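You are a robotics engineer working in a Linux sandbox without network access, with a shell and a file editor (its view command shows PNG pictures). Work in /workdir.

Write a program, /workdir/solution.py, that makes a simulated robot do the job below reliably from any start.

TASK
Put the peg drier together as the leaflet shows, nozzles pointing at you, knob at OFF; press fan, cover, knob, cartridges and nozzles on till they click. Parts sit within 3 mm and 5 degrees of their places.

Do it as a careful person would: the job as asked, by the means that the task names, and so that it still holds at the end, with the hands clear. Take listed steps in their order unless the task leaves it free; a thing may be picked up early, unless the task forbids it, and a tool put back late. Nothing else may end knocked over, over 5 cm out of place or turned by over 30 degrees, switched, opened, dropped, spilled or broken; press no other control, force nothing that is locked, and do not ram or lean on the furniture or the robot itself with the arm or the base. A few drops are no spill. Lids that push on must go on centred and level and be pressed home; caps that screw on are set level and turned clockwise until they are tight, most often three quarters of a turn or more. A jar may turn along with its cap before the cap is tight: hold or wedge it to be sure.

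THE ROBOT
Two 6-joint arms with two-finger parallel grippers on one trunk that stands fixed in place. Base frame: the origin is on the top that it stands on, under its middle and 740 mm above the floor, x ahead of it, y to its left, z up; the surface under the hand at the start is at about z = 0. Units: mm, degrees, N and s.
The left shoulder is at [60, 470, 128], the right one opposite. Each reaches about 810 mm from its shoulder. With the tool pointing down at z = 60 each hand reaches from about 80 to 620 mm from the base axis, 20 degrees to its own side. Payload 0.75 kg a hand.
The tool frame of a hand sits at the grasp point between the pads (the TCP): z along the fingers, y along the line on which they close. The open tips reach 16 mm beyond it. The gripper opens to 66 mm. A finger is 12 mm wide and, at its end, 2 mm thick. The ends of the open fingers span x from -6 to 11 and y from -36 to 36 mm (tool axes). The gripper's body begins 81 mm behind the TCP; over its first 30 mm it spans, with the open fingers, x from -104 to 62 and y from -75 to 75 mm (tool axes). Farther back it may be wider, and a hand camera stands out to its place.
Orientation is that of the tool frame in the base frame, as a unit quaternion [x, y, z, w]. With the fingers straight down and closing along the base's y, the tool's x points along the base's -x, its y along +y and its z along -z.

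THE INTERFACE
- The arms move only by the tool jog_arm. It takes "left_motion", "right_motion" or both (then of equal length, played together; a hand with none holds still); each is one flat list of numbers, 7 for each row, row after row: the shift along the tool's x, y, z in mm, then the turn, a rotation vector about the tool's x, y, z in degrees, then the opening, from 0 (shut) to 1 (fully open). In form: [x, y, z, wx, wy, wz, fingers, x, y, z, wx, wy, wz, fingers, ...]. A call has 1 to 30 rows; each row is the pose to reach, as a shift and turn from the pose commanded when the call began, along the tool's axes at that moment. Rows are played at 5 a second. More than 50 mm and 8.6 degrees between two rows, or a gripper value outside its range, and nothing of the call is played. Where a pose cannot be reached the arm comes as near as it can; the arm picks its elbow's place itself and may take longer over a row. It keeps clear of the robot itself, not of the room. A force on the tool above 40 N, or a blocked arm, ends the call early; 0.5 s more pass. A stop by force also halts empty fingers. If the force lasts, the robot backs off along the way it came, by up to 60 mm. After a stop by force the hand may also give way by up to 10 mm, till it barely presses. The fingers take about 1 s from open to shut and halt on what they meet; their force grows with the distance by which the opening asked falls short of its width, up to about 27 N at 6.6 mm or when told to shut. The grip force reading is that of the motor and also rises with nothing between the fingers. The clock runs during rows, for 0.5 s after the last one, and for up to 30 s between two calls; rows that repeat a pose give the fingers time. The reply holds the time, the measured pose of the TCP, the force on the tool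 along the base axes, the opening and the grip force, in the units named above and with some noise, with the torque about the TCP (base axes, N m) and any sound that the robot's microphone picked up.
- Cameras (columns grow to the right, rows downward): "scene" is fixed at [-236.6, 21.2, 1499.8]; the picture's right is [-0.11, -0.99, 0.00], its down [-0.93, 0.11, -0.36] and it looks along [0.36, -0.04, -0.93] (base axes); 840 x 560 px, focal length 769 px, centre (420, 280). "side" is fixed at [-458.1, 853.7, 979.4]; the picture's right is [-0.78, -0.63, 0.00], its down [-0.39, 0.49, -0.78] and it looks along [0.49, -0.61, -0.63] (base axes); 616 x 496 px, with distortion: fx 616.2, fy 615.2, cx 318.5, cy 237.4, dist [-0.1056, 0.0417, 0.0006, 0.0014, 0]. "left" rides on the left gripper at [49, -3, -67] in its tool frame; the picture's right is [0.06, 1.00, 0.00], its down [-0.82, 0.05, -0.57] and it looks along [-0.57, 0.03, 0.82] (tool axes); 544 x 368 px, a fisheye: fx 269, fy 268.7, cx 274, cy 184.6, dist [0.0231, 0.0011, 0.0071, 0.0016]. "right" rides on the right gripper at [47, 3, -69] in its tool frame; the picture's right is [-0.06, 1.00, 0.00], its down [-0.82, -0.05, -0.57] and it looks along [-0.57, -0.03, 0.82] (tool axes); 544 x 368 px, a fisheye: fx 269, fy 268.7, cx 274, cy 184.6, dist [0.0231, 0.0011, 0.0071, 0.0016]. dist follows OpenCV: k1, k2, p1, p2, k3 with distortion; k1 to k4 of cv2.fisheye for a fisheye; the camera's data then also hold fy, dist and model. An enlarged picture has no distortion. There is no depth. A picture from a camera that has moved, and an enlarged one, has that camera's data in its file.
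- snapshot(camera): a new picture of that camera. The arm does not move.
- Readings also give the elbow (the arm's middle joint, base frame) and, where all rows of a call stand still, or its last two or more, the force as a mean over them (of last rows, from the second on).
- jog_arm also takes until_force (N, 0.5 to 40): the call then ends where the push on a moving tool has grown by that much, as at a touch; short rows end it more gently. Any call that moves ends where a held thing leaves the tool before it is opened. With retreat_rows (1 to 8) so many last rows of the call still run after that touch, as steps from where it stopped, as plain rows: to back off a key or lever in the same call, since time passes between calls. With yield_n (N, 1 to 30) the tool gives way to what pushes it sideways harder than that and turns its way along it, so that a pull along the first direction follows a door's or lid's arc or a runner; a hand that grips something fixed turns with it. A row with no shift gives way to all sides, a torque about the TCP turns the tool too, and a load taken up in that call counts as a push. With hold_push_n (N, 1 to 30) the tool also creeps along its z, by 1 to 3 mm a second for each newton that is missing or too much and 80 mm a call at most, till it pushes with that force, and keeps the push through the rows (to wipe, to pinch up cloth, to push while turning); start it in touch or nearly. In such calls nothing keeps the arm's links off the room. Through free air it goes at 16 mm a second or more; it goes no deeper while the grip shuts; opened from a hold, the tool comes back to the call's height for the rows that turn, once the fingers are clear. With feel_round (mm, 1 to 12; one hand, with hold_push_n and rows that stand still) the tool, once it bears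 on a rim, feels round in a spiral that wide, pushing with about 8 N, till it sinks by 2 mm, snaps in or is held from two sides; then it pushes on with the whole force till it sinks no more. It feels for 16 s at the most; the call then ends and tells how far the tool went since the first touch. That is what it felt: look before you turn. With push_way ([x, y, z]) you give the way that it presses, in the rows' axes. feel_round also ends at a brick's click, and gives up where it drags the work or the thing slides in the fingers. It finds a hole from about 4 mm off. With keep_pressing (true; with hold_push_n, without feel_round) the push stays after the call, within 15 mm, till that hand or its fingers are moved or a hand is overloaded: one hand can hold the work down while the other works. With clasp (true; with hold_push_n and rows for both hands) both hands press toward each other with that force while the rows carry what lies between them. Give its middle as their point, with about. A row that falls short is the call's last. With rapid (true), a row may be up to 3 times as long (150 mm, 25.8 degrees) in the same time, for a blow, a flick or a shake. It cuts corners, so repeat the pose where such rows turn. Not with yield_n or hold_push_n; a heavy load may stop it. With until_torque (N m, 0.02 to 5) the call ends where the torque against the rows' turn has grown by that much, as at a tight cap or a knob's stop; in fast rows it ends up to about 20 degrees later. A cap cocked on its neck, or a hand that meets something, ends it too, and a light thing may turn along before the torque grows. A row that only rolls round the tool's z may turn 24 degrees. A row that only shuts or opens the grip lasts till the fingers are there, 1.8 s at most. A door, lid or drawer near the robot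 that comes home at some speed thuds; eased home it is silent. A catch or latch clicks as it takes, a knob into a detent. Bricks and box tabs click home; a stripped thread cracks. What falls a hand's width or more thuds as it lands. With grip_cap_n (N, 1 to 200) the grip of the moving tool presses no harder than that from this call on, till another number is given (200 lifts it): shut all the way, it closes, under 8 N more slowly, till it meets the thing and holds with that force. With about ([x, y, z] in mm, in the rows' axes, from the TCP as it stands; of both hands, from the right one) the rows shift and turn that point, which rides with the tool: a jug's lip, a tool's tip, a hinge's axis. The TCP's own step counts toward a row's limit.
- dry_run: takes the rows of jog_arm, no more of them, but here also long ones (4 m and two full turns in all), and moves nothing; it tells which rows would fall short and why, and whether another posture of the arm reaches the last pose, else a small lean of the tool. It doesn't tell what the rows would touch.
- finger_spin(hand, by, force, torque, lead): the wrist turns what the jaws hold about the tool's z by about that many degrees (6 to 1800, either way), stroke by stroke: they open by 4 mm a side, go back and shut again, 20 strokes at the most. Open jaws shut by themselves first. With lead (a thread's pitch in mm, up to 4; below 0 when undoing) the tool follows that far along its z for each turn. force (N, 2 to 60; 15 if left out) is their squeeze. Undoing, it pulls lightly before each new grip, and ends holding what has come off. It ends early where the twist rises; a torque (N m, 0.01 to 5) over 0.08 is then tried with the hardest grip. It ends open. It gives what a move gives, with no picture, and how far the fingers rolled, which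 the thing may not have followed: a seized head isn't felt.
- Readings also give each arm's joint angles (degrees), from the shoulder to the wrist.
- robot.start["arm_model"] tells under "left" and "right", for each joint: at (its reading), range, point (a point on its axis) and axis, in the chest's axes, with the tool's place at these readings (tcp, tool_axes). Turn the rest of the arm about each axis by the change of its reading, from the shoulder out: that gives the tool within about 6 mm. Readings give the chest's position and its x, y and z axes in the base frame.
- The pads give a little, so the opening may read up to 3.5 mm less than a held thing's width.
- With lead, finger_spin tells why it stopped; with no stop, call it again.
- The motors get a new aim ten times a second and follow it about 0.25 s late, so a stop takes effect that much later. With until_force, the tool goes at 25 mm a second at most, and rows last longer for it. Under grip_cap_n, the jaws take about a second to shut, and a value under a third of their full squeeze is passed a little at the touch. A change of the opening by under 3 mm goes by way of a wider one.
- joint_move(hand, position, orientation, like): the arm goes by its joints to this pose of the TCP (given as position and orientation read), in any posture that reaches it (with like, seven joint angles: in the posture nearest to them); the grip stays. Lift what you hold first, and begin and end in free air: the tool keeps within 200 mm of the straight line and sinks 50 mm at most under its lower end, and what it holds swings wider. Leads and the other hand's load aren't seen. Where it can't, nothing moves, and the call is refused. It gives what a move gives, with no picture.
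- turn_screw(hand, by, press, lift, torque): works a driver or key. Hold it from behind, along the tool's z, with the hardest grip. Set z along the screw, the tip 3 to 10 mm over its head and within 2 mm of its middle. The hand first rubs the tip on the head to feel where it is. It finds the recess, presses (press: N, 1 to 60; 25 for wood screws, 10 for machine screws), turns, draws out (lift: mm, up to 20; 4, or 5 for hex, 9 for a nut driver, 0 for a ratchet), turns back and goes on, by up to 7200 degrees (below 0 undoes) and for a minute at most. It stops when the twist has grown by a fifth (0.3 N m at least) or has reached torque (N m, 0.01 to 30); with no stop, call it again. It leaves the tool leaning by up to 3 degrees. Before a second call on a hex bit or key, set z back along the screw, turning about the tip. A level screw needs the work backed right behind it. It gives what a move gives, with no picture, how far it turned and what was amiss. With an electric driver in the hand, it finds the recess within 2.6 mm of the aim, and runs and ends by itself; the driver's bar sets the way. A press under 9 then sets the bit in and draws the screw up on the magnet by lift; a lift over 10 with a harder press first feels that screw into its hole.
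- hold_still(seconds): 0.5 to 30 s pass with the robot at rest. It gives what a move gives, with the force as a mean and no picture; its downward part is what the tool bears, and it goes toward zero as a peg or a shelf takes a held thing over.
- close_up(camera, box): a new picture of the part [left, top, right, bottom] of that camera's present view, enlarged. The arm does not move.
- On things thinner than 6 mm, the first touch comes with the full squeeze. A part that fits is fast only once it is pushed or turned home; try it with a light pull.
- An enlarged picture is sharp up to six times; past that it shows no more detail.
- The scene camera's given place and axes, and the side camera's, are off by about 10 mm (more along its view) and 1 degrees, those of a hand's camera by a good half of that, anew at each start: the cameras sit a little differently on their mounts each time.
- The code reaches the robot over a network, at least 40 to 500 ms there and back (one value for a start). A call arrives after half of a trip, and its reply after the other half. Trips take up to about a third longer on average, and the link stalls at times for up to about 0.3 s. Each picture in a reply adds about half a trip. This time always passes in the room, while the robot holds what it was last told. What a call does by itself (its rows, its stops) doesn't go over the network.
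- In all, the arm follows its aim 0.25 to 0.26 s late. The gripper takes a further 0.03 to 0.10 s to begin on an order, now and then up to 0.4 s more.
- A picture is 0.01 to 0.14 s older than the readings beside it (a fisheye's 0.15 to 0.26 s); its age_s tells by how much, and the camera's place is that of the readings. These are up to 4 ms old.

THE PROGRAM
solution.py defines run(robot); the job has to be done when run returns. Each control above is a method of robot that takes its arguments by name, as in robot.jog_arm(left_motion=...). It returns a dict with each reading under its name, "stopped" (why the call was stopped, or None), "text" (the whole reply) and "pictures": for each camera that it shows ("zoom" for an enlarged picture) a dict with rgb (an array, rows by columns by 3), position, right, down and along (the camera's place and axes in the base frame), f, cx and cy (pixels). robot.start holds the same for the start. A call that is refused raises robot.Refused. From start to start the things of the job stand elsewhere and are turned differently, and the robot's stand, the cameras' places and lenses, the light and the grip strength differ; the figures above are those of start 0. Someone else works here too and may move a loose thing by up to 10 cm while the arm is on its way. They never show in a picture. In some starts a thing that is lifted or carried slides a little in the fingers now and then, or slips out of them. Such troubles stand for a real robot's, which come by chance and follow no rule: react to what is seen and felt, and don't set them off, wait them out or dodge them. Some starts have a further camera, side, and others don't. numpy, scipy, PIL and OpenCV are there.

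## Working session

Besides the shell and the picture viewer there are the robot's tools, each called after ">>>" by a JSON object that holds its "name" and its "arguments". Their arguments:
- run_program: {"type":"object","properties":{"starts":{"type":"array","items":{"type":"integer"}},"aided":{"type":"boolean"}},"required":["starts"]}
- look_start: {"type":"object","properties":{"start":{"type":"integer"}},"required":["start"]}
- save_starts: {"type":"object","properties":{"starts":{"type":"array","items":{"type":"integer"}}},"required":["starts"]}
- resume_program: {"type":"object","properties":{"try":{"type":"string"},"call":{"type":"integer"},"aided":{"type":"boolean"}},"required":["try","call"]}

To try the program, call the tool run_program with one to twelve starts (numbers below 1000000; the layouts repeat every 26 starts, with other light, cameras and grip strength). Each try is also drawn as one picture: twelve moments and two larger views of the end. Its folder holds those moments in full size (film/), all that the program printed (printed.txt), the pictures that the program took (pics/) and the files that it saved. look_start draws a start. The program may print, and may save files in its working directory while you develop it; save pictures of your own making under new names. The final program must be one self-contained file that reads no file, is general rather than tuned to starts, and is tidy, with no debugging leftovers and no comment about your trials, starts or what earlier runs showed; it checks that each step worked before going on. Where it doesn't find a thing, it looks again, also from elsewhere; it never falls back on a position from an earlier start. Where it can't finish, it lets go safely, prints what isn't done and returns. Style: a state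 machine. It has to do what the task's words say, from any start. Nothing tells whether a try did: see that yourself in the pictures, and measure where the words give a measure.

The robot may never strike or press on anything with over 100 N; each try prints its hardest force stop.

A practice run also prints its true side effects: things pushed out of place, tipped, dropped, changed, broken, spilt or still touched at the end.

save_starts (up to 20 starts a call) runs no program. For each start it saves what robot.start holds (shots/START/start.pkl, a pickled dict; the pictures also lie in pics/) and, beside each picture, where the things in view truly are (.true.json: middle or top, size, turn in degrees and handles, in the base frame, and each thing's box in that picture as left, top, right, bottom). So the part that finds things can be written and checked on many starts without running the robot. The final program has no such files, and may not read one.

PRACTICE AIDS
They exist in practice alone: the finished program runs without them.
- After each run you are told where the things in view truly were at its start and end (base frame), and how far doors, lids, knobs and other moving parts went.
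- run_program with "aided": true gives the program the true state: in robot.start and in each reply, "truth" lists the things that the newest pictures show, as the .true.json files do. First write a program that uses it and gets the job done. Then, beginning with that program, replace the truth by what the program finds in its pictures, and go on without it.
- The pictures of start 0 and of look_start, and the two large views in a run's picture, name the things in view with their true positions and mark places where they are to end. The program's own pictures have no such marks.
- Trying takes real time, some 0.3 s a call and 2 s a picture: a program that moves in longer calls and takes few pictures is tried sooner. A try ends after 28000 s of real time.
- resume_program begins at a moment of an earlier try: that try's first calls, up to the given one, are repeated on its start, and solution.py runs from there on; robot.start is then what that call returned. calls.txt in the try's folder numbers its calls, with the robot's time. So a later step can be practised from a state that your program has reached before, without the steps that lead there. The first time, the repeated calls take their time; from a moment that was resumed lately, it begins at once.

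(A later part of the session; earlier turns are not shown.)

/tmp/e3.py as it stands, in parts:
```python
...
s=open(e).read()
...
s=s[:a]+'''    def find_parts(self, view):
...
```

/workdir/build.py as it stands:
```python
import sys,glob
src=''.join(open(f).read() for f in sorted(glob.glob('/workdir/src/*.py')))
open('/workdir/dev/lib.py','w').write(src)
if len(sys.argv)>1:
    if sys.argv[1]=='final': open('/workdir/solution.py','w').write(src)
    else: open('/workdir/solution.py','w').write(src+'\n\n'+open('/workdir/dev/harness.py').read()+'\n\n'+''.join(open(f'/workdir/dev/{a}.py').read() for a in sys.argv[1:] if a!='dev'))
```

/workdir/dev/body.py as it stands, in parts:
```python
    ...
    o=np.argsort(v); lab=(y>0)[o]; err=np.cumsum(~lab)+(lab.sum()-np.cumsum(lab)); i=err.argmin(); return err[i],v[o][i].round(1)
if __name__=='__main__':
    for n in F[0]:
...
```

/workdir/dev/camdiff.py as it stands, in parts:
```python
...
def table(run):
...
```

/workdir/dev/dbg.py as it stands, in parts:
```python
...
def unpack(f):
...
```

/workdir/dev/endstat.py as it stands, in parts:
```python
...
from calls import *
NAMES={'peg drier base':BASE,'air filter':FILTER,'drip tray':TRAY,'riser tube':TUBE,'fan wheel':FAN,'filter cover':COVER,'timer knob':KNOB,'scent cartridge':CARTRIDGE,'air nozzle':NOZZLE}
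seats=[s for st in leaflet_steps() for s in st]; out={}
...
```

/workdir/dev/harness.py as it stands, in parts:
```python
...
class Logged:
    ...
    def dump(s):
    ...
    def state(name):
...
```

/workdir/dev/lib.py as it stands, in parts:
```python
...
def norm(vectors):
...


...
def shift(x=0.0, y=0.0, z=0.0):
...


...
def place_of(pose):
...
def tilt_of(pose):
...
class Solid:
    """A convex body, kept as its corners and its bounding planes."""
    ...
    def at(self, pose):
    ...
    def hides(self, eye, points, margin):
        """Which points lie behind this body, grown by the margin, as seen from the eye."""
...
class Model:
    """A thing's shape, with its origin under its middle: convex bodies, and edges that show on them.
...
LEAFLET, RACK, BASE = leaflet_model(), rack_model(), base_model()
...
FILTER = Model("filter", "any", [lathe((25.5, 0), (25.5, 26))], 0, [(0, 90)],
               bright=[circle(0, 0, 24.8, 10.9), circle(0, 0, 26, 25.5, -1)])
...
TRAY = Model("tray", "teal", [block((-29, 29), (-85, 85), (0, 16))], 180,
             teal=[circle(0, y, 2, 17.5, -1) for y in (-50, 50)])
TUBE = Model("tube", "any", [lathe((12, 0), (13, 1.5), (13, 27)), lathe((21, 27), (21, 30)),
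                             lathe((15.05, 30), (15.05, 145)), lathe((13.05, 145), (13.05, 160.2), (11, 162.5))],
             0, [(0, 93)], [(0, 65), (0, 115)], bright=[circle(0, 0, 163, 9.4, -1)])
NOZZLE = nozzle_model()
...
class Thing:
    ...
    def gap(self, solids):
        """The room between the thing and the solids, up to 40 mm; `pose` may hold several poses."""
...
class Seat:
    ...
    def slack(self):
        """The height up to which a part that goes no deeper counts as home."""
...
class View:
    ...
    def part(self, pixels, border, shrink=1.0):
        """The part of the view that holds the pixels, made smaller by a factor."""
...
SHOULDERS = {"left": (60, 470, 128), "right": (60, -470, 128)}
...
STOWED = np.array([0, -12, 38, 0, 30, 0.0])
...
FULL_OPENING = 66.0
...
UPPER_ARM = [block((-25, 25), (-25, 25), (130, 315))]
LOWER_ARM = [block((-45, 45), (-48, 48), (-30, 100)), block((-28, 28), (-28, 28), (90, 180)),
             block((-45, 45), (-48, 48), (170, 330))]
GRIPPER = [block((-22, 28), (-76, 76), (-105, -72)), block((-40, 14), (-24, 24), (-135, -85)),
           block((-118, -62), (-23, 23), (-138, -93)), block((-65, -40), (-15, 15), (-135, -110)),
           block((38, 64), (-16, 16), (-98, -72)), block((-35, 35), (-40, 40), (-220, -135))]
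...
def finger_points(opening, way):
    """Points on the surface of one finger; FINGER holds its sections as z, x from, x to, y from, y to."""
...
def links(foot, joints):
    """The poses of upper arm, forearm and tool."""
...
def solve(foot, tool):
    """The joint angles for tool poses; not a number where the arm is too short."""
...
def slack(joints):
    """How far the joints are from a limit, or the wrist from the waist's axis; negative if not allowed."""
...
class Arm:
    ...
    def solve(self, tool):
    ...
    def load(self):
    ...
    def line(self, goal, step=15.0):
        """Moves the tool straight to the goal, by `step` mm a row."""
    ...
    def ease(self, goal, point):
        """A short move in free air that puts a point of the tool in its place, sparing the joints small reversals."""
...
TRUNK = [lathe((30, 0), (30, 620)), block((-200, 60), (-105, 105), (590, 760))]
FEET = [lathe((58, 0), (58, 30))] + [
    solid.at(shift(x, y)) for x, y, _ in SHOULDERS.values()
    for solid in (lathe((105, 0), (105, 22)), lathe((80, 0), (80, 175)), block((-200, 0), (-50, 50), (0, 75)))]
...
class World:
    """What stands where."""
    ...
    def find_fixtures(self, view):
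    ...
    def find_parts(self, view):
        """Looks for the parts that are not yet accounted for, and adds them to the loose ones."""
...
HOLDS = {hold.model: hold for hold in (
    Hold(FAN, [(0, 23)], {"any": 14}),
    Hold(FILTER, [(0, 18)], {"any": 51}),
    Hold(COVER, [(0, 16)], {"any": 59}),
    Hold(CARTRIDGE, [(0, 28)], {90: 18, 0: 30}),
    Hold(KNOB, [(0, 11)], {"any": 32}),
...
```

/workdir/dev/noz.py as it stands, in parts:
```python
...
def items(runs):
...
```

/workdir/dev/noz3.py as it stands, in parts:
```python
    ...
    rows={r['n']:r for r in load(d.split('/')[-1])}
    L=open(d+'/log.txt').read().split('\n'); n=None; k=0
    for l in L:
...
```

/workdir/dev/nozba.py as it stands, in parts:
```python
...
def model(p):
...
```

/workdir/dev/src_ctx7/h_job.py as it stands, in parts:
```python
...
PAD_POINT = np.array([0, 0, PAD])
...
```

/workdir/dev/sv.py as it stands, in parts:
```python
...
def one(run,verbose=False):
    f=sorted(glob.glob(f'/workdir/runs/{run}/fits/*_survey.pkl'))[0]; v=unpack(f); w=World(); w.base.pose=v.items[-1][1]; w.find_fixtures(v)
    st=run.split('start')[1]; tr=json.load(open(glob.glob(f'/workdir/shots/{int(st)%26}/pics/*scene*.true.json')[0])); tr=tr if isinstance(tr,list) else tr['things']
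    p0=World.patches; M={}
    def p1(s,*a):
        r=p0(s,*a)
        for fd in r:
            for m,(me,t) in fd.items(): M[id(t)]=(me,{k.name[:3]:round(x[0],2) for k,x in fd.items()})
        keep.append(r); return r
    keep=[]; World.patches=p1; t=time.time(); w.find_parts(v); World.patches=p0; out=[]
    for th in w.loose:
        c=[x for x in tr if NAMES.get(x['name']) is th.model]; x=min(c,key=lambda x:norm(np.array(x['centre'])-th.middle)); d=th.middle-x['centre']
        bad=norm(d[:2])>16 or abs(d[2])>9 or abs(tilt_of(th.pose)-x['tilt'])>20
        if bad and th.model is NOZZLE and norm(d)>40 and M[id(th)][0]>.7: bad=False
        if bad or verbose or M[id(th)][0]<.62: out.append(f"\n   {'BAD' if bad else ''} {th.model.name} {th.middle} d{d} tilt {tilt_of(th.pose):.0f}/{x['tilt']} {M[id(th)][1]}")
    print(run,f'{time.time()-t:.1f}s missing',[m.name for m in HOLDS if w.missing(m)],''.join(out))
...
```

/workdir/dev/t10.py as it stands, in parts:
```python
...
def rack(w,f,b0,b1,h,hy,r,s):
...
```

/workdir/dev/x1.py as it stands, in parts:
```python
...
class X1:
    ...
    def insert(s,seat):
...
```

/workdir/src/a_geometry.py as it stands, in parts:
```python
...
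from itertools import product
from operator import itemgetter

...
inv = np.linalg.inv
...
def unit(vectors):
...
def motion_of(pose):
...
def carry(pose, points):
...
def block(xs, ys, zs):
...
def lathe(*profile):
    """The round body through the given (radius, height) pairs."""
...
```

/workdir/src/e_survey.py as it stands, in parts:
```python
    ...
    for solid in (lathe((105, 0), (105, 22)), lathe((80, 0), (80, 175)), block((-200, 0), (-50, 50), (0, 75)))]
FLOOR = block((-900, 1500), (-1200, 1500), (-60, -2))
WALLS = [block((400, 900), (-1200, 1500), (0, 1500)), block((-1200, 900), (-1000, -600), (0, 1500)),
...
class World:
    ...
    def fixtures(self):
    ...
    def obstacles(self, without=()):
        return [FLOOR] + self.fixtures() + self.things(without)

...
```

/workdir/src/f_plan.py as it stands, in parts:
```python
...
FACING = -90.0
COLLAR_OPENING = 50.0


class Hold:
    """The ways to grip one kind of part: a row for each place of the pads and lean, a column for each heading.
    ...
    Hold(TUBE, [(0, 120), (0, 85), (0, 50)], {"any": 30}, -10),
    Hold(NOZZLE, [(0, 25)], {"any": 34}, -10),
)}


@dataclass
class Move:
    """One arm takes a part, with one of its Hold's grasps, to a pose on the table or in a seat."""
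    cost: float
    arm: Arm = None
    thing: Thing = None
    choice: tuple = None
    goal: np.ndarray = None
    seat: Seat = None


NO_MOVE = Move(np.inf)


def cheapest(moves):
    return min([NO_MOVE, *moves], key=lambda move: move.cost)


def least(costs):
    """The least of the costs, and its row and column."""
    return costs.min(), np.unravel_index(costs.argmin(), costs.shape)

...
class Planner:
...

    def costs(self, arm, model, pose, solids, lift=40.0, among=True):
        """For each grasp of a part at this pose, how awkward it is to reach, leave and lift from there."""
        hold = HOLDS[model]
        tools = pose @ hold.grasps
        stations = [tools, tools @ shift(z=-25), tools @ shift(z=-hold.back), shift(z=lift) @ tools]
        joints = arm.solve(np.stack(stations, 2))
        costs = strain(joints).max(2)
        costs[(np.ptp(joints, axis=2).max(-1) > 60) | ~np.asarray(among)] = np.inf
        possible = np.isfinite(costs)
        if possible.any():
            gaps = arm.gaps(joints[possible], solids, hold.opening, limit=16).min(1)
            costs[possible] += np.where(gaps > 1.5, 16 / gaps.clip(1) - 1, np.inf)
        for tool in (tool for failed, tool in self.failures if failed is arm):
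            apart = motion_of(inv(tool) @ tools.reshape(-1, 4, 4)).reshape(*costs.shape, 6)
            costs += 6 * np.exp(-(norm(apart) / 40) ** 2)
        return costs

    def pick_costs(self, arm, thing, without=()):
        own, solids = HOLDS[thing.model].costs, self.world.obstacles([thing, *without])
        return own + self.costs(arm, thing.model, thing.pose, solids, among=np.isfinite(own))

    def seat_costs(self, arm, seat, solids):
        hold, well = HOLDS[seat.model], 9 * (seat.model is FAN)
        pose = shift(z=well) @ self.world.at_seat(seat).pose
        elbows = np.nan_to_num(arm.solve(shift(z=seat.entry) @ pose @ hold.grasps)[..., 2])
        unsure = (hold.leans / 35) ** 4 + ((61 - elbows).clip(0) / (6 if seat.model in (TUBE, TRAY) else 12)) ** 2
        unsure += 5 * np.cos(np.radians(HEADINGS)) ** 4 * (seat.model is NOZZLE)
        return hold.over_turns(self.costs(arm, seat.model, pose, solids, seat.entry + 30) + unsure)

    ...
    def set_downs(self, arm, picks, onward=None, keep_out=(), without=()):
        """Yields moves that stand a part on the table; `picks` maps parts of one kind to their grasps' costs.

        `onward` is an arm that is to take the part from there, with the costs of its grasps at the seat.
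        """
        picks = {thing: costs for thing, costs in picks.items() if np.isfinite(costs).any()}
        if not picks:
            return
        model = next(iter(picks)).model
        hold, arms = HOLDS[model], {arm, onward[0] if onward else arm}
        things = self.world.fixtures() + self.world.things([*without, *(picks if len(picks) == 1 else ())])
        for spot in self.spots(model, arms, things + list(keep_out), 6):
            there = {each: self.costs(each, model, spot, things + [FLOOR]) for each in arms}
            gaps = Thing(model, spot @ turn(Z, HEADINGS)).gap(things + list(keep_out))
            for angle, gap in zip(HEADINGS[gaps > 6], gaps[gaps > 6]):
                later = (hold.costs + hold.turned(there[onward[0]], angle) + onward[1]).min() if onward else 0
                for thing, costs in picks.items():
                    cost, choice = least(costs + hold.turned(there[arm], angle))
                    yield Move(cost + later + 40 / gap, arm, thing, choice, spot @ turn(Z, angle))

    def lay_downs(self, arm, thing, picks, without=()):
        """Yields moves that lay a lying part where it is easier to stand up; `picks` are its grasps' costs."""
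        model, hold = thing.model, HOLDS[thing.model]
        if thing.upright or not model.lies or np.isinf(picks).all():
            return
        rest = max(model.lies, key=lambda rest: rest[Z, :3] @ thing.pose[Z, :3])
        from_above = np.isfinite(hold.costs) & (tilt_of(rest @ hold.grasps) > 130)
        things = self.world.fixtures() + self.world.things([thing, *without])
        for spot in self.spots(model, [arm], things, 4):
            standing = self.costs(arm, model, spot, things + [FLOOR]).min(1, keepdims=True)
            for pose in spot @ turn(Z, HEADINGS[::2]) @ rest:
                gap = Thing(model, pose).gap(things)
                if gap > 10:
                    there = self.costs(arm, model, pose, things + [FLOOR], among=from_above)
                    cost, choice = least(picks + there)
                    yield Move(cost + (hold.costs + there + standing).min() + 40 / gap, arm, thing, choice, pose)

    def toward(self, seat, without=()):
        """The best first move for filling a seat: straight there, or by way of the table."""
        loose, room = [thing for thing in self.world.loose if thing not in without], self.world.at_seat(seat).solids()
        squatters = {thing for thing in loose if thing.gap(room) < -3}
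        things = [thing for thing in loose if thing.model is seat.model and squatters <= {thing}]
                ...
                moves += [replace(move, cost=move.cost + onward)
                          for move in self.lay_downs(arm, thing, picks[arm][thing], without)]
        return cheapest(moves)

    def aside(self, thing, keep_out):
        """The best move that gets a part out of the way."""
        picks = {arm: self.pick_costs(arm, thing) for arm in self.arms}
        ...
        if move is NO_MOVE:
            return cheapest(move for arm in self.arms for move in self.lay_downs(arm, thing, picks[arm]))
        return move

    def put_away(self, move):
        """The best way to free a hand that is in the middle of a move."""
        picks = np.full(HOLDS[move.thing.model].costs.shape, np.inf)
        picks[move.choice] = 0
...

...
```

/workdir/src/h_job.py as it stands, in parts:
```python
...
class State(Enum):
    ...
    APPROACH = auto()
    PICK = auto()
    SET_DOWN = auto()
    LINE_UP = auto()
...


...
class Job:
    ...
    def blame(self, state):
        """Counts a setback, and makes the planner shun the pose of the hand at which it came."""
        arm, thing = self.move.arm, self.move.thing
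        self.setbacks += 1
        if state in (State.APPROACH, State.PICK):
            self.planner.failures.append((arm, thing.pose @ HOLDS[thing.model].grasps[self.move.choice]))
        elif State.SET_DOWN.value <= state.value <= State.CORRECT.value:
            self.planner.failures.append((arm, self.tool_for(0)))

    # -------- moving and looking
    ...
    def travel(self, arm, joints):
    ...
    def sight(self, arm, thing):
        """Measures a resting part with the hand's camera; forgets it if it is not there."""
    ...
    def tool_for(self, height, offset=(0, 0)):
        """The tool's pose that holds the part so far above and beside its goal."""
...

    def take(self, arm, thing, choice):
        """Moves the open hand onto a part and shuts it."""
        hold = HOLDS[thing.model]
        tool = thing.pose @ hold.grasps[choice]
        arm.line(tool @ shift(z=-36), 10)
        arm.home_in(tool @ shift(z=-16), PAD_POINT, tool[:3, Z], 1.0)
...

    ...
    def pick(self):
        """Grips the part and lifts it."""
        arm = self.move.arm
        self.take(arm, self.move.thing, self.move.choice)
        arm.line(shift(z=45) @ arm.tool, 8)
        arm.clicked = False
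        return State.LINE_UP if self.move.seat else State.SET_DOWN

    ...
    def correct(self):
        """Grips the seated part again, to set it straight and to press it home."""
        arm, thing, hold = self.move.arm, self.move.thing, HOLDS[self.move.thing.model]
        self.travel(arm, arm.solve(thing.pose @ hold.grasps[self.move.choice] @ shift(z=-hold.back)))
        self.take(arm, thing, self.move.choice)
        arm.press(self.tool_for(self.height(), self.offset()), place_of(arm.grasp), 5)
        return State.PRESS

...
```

```bash
cd /workdir; export OMP_NUM_THREADS=1; cat > dev/hid.py <<'E'
import sys,pickle,glob,json; sys.path.insert(0,'/workdir/dev')
from lib import *
np.set_printoptions(linewidth=200,suppress=True,precision=1)
eyes=np.array([pickle.load(open(f,'rb'))['pictures']['scene']['position'] for f in sorted(glob.glob('/workdir/shots/*/start.pkl'))])
P=[]
for n in range(26):
    tr=json.load(open(glob.glob(f'/workdir/shots/{n}/pics/*scene*.true.json')[0])); tr=tr if isinstance(tr,list) else tr['things']
    P+=[t['centre'] for t in tr[1:]]
P=np.array(P,float); print(P.min(0),P.max(0))
def solids(side,q):
    foot=shift(*SHOULDERS[side]); fingers=[Solid(finger_points(66,w)) for w in(-1,1)]
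    return [s.at(p) for b,p in zip((UPPER_ARM,LOWER_ARM,GRIPPER+fingers),links(foot,np.array(q,float))) for s in b]
def hid(S,m=15): return np.array([np.any([s.hides(e,P,m) for s in S],0) for e in eyes])
def both(q): return solids('right',q)+solids('left',np.array(q)*[-1,1,1,-1,1,-1])
A=hid(both(STOWED)); T=hid(TRUNK,5); Ft=hid(FEET[1:],0)
print('per start: stowed',A.sum()/len(eyes)/26,'trunk',T.sum()/len(eyes)/26,'feet',Ft.sum()/len(eyes)/26)
print('stowed by camera',(A.sum(1)/26).round(1)); print('trunk by camera',(T.sum(1)/26).round(1))
for q in [[w,s,e,0,p,0] for w in (30,45,60,75) for s,e,p in ((-12,38,30),(10,38,30),(25,30,20),(35,35,20))]+[[0,-55,140,0,15,0],[45,-55,140,0,15,0]]:
    B=hid(both(q)); S=solids('right',q); c=np.vstack([s.corners for s in S[1:]])
    print(q,'both',((A&B).sum()/len(eyes)/26).round(3),'worst cam',((A&B).sum(1).max()/26).round(2),'low z',c[:,2].min().round(),'max y',c[:,1].max().round(),'max x',c[:,0].max().round(),'slack',slack(np.array(q,float)).round())
E
python dev/hid.py
```

```text
[  23. -599.    8.] [680. 519.  90.]
per start: stowed 0.14786324786324787 trunk 2.6487179487179486 feet 0.0
stowed by camera [0.1 0.  0.2 0.  1.3 0.  0.  0.  0.  0.  0.  0.  0.  0.  0.  0.  0.1 0.  0.  0.  0.  0.  1.8 0.1 0.  0.1 0.  0.  0.  0.  0.  1.2 0.  0.  0.  0.7 0.2 0.  0.  0.  0.  0.  0.  0.9 0. ]
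trunk by camera [ 3.   0.   1.4  1.5  2.   2.2  0.9  3.9 15.   4.7  0.3 15.   5.1  1.2  7.9  0.3  3.2  0.   4.6  2.8  0.   4.3  0.   0.   3.3  3.2  1.2  2.6  0.   0.2  1.   1.4  3.9  0.7  3.2  2.1  1.9  2.8  0.2
  1.3  0.1  3.3  0.   3.5  4.3]
[30, -12, 38, 0, 30, 0] both 0.131 worst cam 1.27 low z 387.0 max y -280.0 max x 347.0 slack 12.0
[30, 10, 38, 0, 30, 0] both 0.08 worst cam 0.85 low z 360.0 max y -166.0 max x 551.0 slack 18.0
[30, 25, 30, 0, 20, 0] both 0.044 worst cam 0.46 low z 321.0 max y -121.0 max x 629.0 slack 10.0
[30, 35, 35, 0, 20, 0] both 0.021 worst cam 0.35 low z 287.0 max y -80.0 max x 700.0 slack 10.0
[45, -12, 38, 0, 30, 0] both 0.109 worst cam 1.23 low z 387.0 max y -226.0 max x 304.0 slack 12.0
[45, 10, 38, 0, 30, 0] both 0.036 worst cam 0.42 low z 360.0 max y -59.0 max x 471.0 slack 18.0
[45, 25, 30, 0, 20, 0] both 0.011 worst cam 0.15 low z 321.0 max y 5.0 max x 535.0 slack 10.0
[45, 35, 35, 0, 20, 0] both 0.002 worst cam 0.08 low z 287.0 max y 63.0 max x 593.0 slack 10.0
[60, -12, 38, 0, 30, 0] both 0.085 worst cam 0.88 low z 387.0 max y -183.0 max x 250.0 slack 12.0
[60, 10, 38, 0, 30, 0] both 0.021 worst cam 0.27 low z 360.0 max y 21.0 max x 364.0 slack 18.0
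[60, 25, 30, 0, 20, 0] both 0.002 worst cam 0.08 low z 321.0 max y 99.0 max x 409.0 slack 10.0
[60, 35, 35, 0, 20, 0] both 0.0 worst cam 0.0 low z 287.0 max y 170.0 max x 450.0 slack 10.0
[75, -12, 38, 0, 30, 0] both 0.068 worst cam 0.88 low z 387.0 max y -161.0 max x 198.0 slack 12.0
[75, 10, 38, 0, 30, 0] both 0.008 worst cam 0.12 low z 360.0 max y 67.0 max x 254.0 slack 18.0
[75, 25, 30, 0, 20, 0] both 0.0 worst cam 0.0 low z 321.0 max y 154.0 max x 278.0 slack 10.0
[75, 35, 35, 0, 20, 0] both 0.0 worst cam 0.0 low z 287.0 max y 233.0 max x 297.0 slack 10.0
[0, -55, 140, 0, 15, 0] both 0.116 worst cam 1.15 low z 290.0 max y -394.0 max x 360.0 slack 0.0
[45, -55, 140, 0, 15, 0] both 0.026 worst cam 0.31 low z 290.0 max y -233.0 max x 297.0 slack 0.0
```

```bash
cd /workdir; export OMP_NUM_THREADS=1; cat > dev/ph.py <<'E'
"""merits of real tubes/filters and of the best phantom when one more is wanted; cases cached in dev/ph_cases.pkl"""
import sys,glob,json,time,re,os; sys.path.insert(0,'/workdir/dev')
from dbg import *; import lib
M={m.name:m for m in [*HOLDS,BASE]}
NAMES={'air filter':FILTER,'riser tube':TUBE}
np.set_printoptions(precision=0)
def cases():
    out=[]
    for d in sorted(glob.glob('/workdir/runs/02[234]_start*')):
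        fs=sorted(glob.glob(d+'/fits/*_survey.pkl')); v=unpack(fs[0]); w=World(); w.base.pose=v.items[-1][1]; w.find_fixtures(v)
        fix=(w.table.pose,w.leaflet.pose,w.rack.pose); fills=[]; cur=None
        for l in open(d+'/log.txt'):
            m=re.match(r'  == \w+ (\w+) .* seat \[(.*)\] cpu',l)
            if m: cur=(m[1],np.array(m[2].split(),float))
            if l.startswith('CHECK'): st='C'
            elif l.startswith('PLAN') and cur and st=='C': fills.append((int(l.split('#')[1].split()[0]),cur)); cur=None; st=''
            elif l[0].isalpha(): st=''
        seen=set()
        for f in fs:
            n=int(f.split('/')[-1][:4]); done=[c for k,c in fills if k<=n]; big=os.path.getsize(f)>3e5
            key=(len(done),big,0 if big else n%7)
            if key in seen: continue
            seen.add(key); out.append((f,fix,done,f==fs[0]))
    return out
def world(case):
    f,fix,done,first=case; v=unpack(f); w=World(); w.table.pose,w.leaflet.pose,w.rack.pose=fix; w.base.pose=v.items[-1][1]
    for name,p in done:
        for s in w.seats:
            if s.model.name==name and norm(place_of(s.pose)-p)<3: s.filled=True
    n=int(f.split('start')[1].split('/')[0])%26
    tr=json.load(open(glob.glob(f'/workdir/shots/{n}/pics/*scene*.true.json')[0])); tr=tr if isinstance(tr,list) else tr['things']
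    w.loose=[Thing(M[k],p) for k,p in v.items[:-1]]
    return v,w,[t for t in tr if t['name'] in NAMES]
if __name__=='__main__':
    if not os.path.exists('/workdir/dev/ph_cases.pkl'): pickle.dump(cases(),open('/workdir/dev/ph_cases.pkl','wb'))
    C=pickle.load(open('/workdir/dev/ph_cases.pkl','rb')); k=int(sys.argv[1]); res=[]
    for i,c in enumerate(C):
        if i%2!=k: continue
        v,w,tr=world(c); old=[t for t in w.loose if t.model in(TUBE,FILTER)]; w.loose=[t for t in w.loose if t not in old]
        w.missing=lambda m:{TUBE:len([t for t in old if t.model is TUBE])+1,FILTER:1+any(t.model is FILTER for t in old)}.get(m,0)-sum(t.model is m for t in w.loose if m in(TUBE,FILTER))
        p0=World.patches; ME={}; keep=[]
        def p1(s,*a):
            r=p0(s,*a); keep.append(r); ME.update({id(t):me for fd in r for me,t in fd.values()}); return r
        World.patches=p1; n0=len(w.loose); t0=time.time(); w.find_parts(v); World.patches=p0
        for t in w.loose[n0:]:
            d=min([norm(t.middle-x['centre']) for x in tr if NAMES[x['name']] is t.model])
            res.append((i,c[0][14:].replace('/fits','')[:-11],v.size[0]>700,t.model.name,ME[id(t)],t.pose,d,t.middle,tilt_of(t.pose),time.time()-t0))
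    pickle.dump(res,open(f'/workdir/dev/ph_{k}.pkl','wb')); print(len(C),len(res))
E
python build.py dev; python -c "
import sys; sys.path.insert(0,'dev'); import ph,pickle; c=ph.cases(); pickle.dump(c,open('dev/ph_cases.pkl','wb')); print(len(c))"; time ( python dev/ph.py 0 & python dev/ph.py 1; wait )
```

```text
137
Still running in the background as job /tmp/bash_jobs.1000/5a5df44e13e3 (pid 9784).
```

```bash
cd /workdir; cat /tmp/bash_jobs.1000/5a5df44e13e3/stdout /tmp/bash_jobs.1000/5a5df44e13e3/stderr | tail; ps aux | grep "dev/ph.py" | head; ls -la dev/ph_*; free -m
```

```text
137
agent     9981  0.0  0.0   4324  2684 ?        S    04:47   0:00 grep dev/ph.py
-rw-r--r-- 1 agent agent 41214 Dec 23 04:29 dev/ph_cases.pkl
               total        used        free      shared  buff/cache   available
Mem:            3984         593        3220          13         437        3391
Swap:              0           0           0
```

```bash
cd /workdir; export OMP_NUM_THREADS=1; cp -r src dev/src_ctx10; python - <<'E'
import sys; sys.path.insert(0,'/workdir/dev'); from ed import sub
F='src/f_plan.py'; J='src/h_job.py'
# keep-out
sub('src/e_survey.py','''FLOOR = block(''','''GUARDS = [lathe((112, 0), (113, 88)).at(shift(x, y)) for x, y, _ in SHOULDERS.values()]
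FLOOR = block(''')
sub('src/e_survey.py','''        return [FLOOR] + self.fixtures() + self.things(without)''','''        """All that an arm must keep clear of; the robot refuses to take a hand into the guards round its feet."""
        return [FLOOR] + GUARDS + self.fixtures() + self.things(without)''')
# hook
sub(F,'''    Hold(NOZZLE, [(0, 25)], {"any": 34}, -10),
)}
''','''    Hold(NOZZLE, [(0, 25)], {"any": 34}, -10),
)}
TRAY_WALLS = [block((x - 1, x + 1), (-85, 85), (0, 16)) for x in (-28, 28)]
HOOK = Hold(Model("inside of a tray", None, [block((-29, 29), (-85, 85), (0, 2)), *TRAY_WALLS]), [(0, 13)], {"any": 0})
''')
sub(F,'''    """One arm takes a part, with one of its Hold's grasps, to a pose on the table or in a seat."""
''','''    """One arm takes a part, with one of the grasps of a Hold, to a pose on the table or in a seat."""
''')
sub(F,'''    seat: Seat = None

''','''    seat: Seat = None
    dragged: bool = False

    @property
    def hold(self):
        return HOOK if self.dragged else HOLDS[self.thing.model]

    @property
    def tool(self):
        """The pose in which the hand takes the part."""
        return self.thing.pose @ self.hold.grasps[self.choice]

''')
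sub(F,'''    def costs(self, arm, model, pose, solids, lift=40.0, among=True):
        """For each grasp of a part at this pose, how awkward it is to reach, leave and lift from there."""
        hold = HOLDS[model]
''','''    def costs(self, arm, hold, pose, solids, lift=40.0, among=True):
        """For each grasp of a part at this pose, how awkward it is to reach, leave and lift from there."""
''')
sub(F,'''        own, solids = HOLDS[thing.model].costs, self.world.obstacles([thing, *without])
        return own + self.costs(arm, thing.model, thing.pose, solids, among=np.isfinite(own))
''','''        hold, solids = HOLDS[thing.model], self.world.obstacles([thing, *without])
        return hold.costs + self.costs(arm, hold, thing.pose, solids, among=np.isfinite(hold.costs))
''')
sub(F,'self.costs(arm, seat.model, pose, solids, seat.entry + 30)','self.costs(arm, hold, pose, solids, seat.entry + 30)')
sub(F,'self.costs(each, model, spot, things + [FLOOR])','self.costs(each, hold, spot, things + GUARDS + [FLOOR])')
sub(F,'self.costs(arm, model, spot, things + [FLOOR])','self.costs(arm, hold, spot, things + GUARDS + [FLOOR])')
sub(F,'self.costs(arm, model, pose, things + [FLOOR], among=from_above)','self.costs(arm, hold, pose, things + GUARDS + [FLOOR], among=from_above)')
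sub(F,'''    def toward(self, seat, without=()):''','''    def drags(self, thing, without=()):
        """Yields moves that hook the fingers into a tray and pull it sideways, to where they can straddle it."""
        if thing.model is not TRAY or not thing.upright:
            return
        solids, things = self.world.obstacles([thing, *without]), self.world.things([thing, *without])
        for arm, distance in product(self.arms, (-60, -35, 35, 60)):
            goal = thing.pose @ shift(distance)
            on_table = (np.abs(carry(inv(self.world.table.pose) @ goal, TRAY.corners)[:, :2]) < (400, 600)).all()
            if on_table and Thing(TRAY, goal).gap(self.world.fixtures() + things) > 3:
                ends = thing.pose, goal @ shift(np.sign(distance) * HOOK_PLAY)
                cost, choice = least(HOOK.costs + sum(self.costs(arm, HOOK, pose, solids) for pose in ends))
                later = min((HOLDS[TRAY].costs + self.costs(each, HOLDS[TRAY], goal, solids)).min() for each in self.arms)
                yield Move(cost + later + 2, arm, thing, choice, goal, dragged=True)

    def toward(self, seat, without=()):''')
sub(F,'''COLLAR_OPENING = 50.0
''','''COLLAR_OPENING = 50.0
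HOOK_PLAY = 16.0
''')
sub(F,'''                          for move in self.lay_downs(arm, thing, picks[arm][thing], without)]
''','''                          for move in self.lay_downs(arm, thing, picks[arm][thing], without)]
        for thing in things:
            if onward + 4 < cheapest(moves).cost:
                moves += [replace(move, cost=move.cost + onward) for move in self.drags(thing, without)]
''')
sub(F,'''            return cheapest(move for arm in self.arms for move in self.lay_downs(arm, thing, picks[arm]))
        return move
''','''            move = cheapest(move for arm in self.arms for move in self.lay_downs(arm, thing, picks[arm]))
        if min(costs.min() for costs in picks.values()) > 8:
            move = cheapest([move, *self.drags(thing)])
        return move
''')
sub(J,'''    PICK = auto()
''','''    DRAG = auto()
    PICK = auto()
''')
sub(J,'''        arm, thing = self.move.arm, self.move.thing
        self.setbacks += 1
        if state in (State.APPROACH, State.PICK):
            self.planner.failures.append((arm, thing.pose @ HOLDS[thing.model].grasps[self.move.choice]))
        elif State.SET_DOWN.value <= state.value <= State.CORRECT.value:
            self.planner.failures.append((arm, self.tool_for(0)))
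''','''        self.setbacks += 1
        if state in (State.APPROACH, State.DRAG, State.PICK):
            self.planner.failures.append((self.move.arm, self.move.tool))
        elif state in (State.SET_DOWN, State.LINE_UP, State.ENTER, State.PRESS, State.CHECK, State.CORRECT):
            self.planner.failures.append((self.move.arm, self.tool_for(0)))
''')
sub(J,'''        arm, thing = self.move.arm, self.move.thing
        hold, planned = HOLDS[thing.model], thing.pose
        arm.grip = hold.opening / FULL_OPENING
        self.travel(arm, arm.solve(planned @ hold.grasps[self.move.choice] @ shift(z=-hold.back)))
        self.sight(arm, thing)
        return State.PICK if norm(motion_of(inv(planned) @ thing.pose)) < 12 else State.PLAN
''','''        move, planned = self.move, self.move.thing.pose
        move.arm.grip = move.hold.opening / FULL_OPENING
        self.travel(move.arm, move.arm.solve(move.tool @ shift(z=-move.hold.back)))
        self.sight(move.arm, move.thing)
        if norm(motion_of(inv(planned) @ move.thing.pose)) > 12:
            return State.PLAN
        return State.DRAG if move.dragged else State.PICK

    def drag(self):
        """Hooks the fingers into a tray and pulls it clear of what hems it in."""
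        arm, thing, tool = self.move.arm, self.move.thing, self.move.tool
        pull = place_of(self.move.goal) - place_of(thing.pose)
        arm.line(tool @ shift(z=-20), 10)
        arm.ease(tool, PAD_POINT)
        arm.line(shift(*pull + HOOK_PLAY * unit(pull)) @ tool, 5)
        thing.pose = self.move.goal
        arm.line(self.move.tool, 8)
        arm.line(self.move.tool @ shift(z=-HOOK.back), 9)
        self.sight(arm, thing)
        return State.PLAN
''')
sub(J,'''    def take(self, arm, thing, choice):
        """Moves the open hand onto a part and shuts it."""
        hold = HOLDS[thing.model]
        tool = thing.pose @ hold.grasps[choice]
''','''    def take(self):
        """Moves the open hand onto the part and shuts it."""
        arm, thing, choice, hold, tool = attrgetter("arm", "thing", "choice", "hold", "tool")(self.move)
''')
sub('src/a_geometry.py','from operator import itemgetter','from operator import attrgetter, itemgetter')
sub(J,'self.take(arm, self.move.thing, self.move.choice)','self.take()')
sub(J,'''        arm, thing, hold = self.move.arm, self.move.thing, HOLDS[self.move.thing.model]
        self.travel(arm, arm.solve(thing.pose @ hold.grasps[self.move.choice] @ shift(z=-hold.back)))
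        self.take(arm, thing, self.move.choice)
''','''        arm = self.move.arm
        self.travel(arm, arm.solve(self.move.tool @ shift(z=-self.move.hold.back)))
        self.take()
''')
sub(F,'np.full(HOLDS[move.thing.model].costs.shape, np.inf)','np.full(move.hold.costs.shape, np.inf)')
E
grep -n "FLOOR\]" src/*.py | cut -c1-150; ls -la dev/ph_*
```

```text
src/e_survey.py:115:        return [FLOOR] + GUARDS + self.fixtures() + self.things(without)
src/f_plan.py:168:            there = {each: self.costs(each, hold, spot, things + GUARDS + [FLOOR]) for each in arms}
src/f_plan.py:185:            standing = self.costs(arm, hold, spot, things + GUARDS + [FLOOR]).min(1, keepdims=True)
src/f_plan.py:189:                    there = self.costs(arm, hold, pose, things + GUARDS + [FLOOR], among=from_above)
-rw-r--r-- 1 agent agent 41214 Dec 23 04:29 dev/ph_cases.pkl
```

```bash
cd /workdir; for i in $(seq 56); do [ -f /tmp/bash_jobs.1000/5a5df44e13e3/rc ] && break; sleep 10; done; ls -la dev/ph_*; cat /tmp/bash_jobs.1000/5a5df44e13e3/std*
```

```text
-rw-r--r-- 1 agent agent 74958 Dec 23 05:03 dev/ph_0.pkl
-rw-r--r-- 1 agent agent 65233 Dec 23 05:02 dev/ph_1.pkl
-rw-r--r-- 1 agent agent 41214 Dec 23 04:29 dev/ph_cases.pkl

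real	34m36.941s
user	65m29.139s
sys	0m3.529s
137
137 210
137 242
```

```bash
cd /workdir; wc -l src/*.py
```

```text
   154 src/a_geometry.py
   189 src/b_models.py
   253 src/c_vision.py
   421 src/d_arm.py
   220 src/e_survey.py
   329 src/f_plan.py
    41 src/g_calibration.py
   570 src/h_job.py
  2177 total
```

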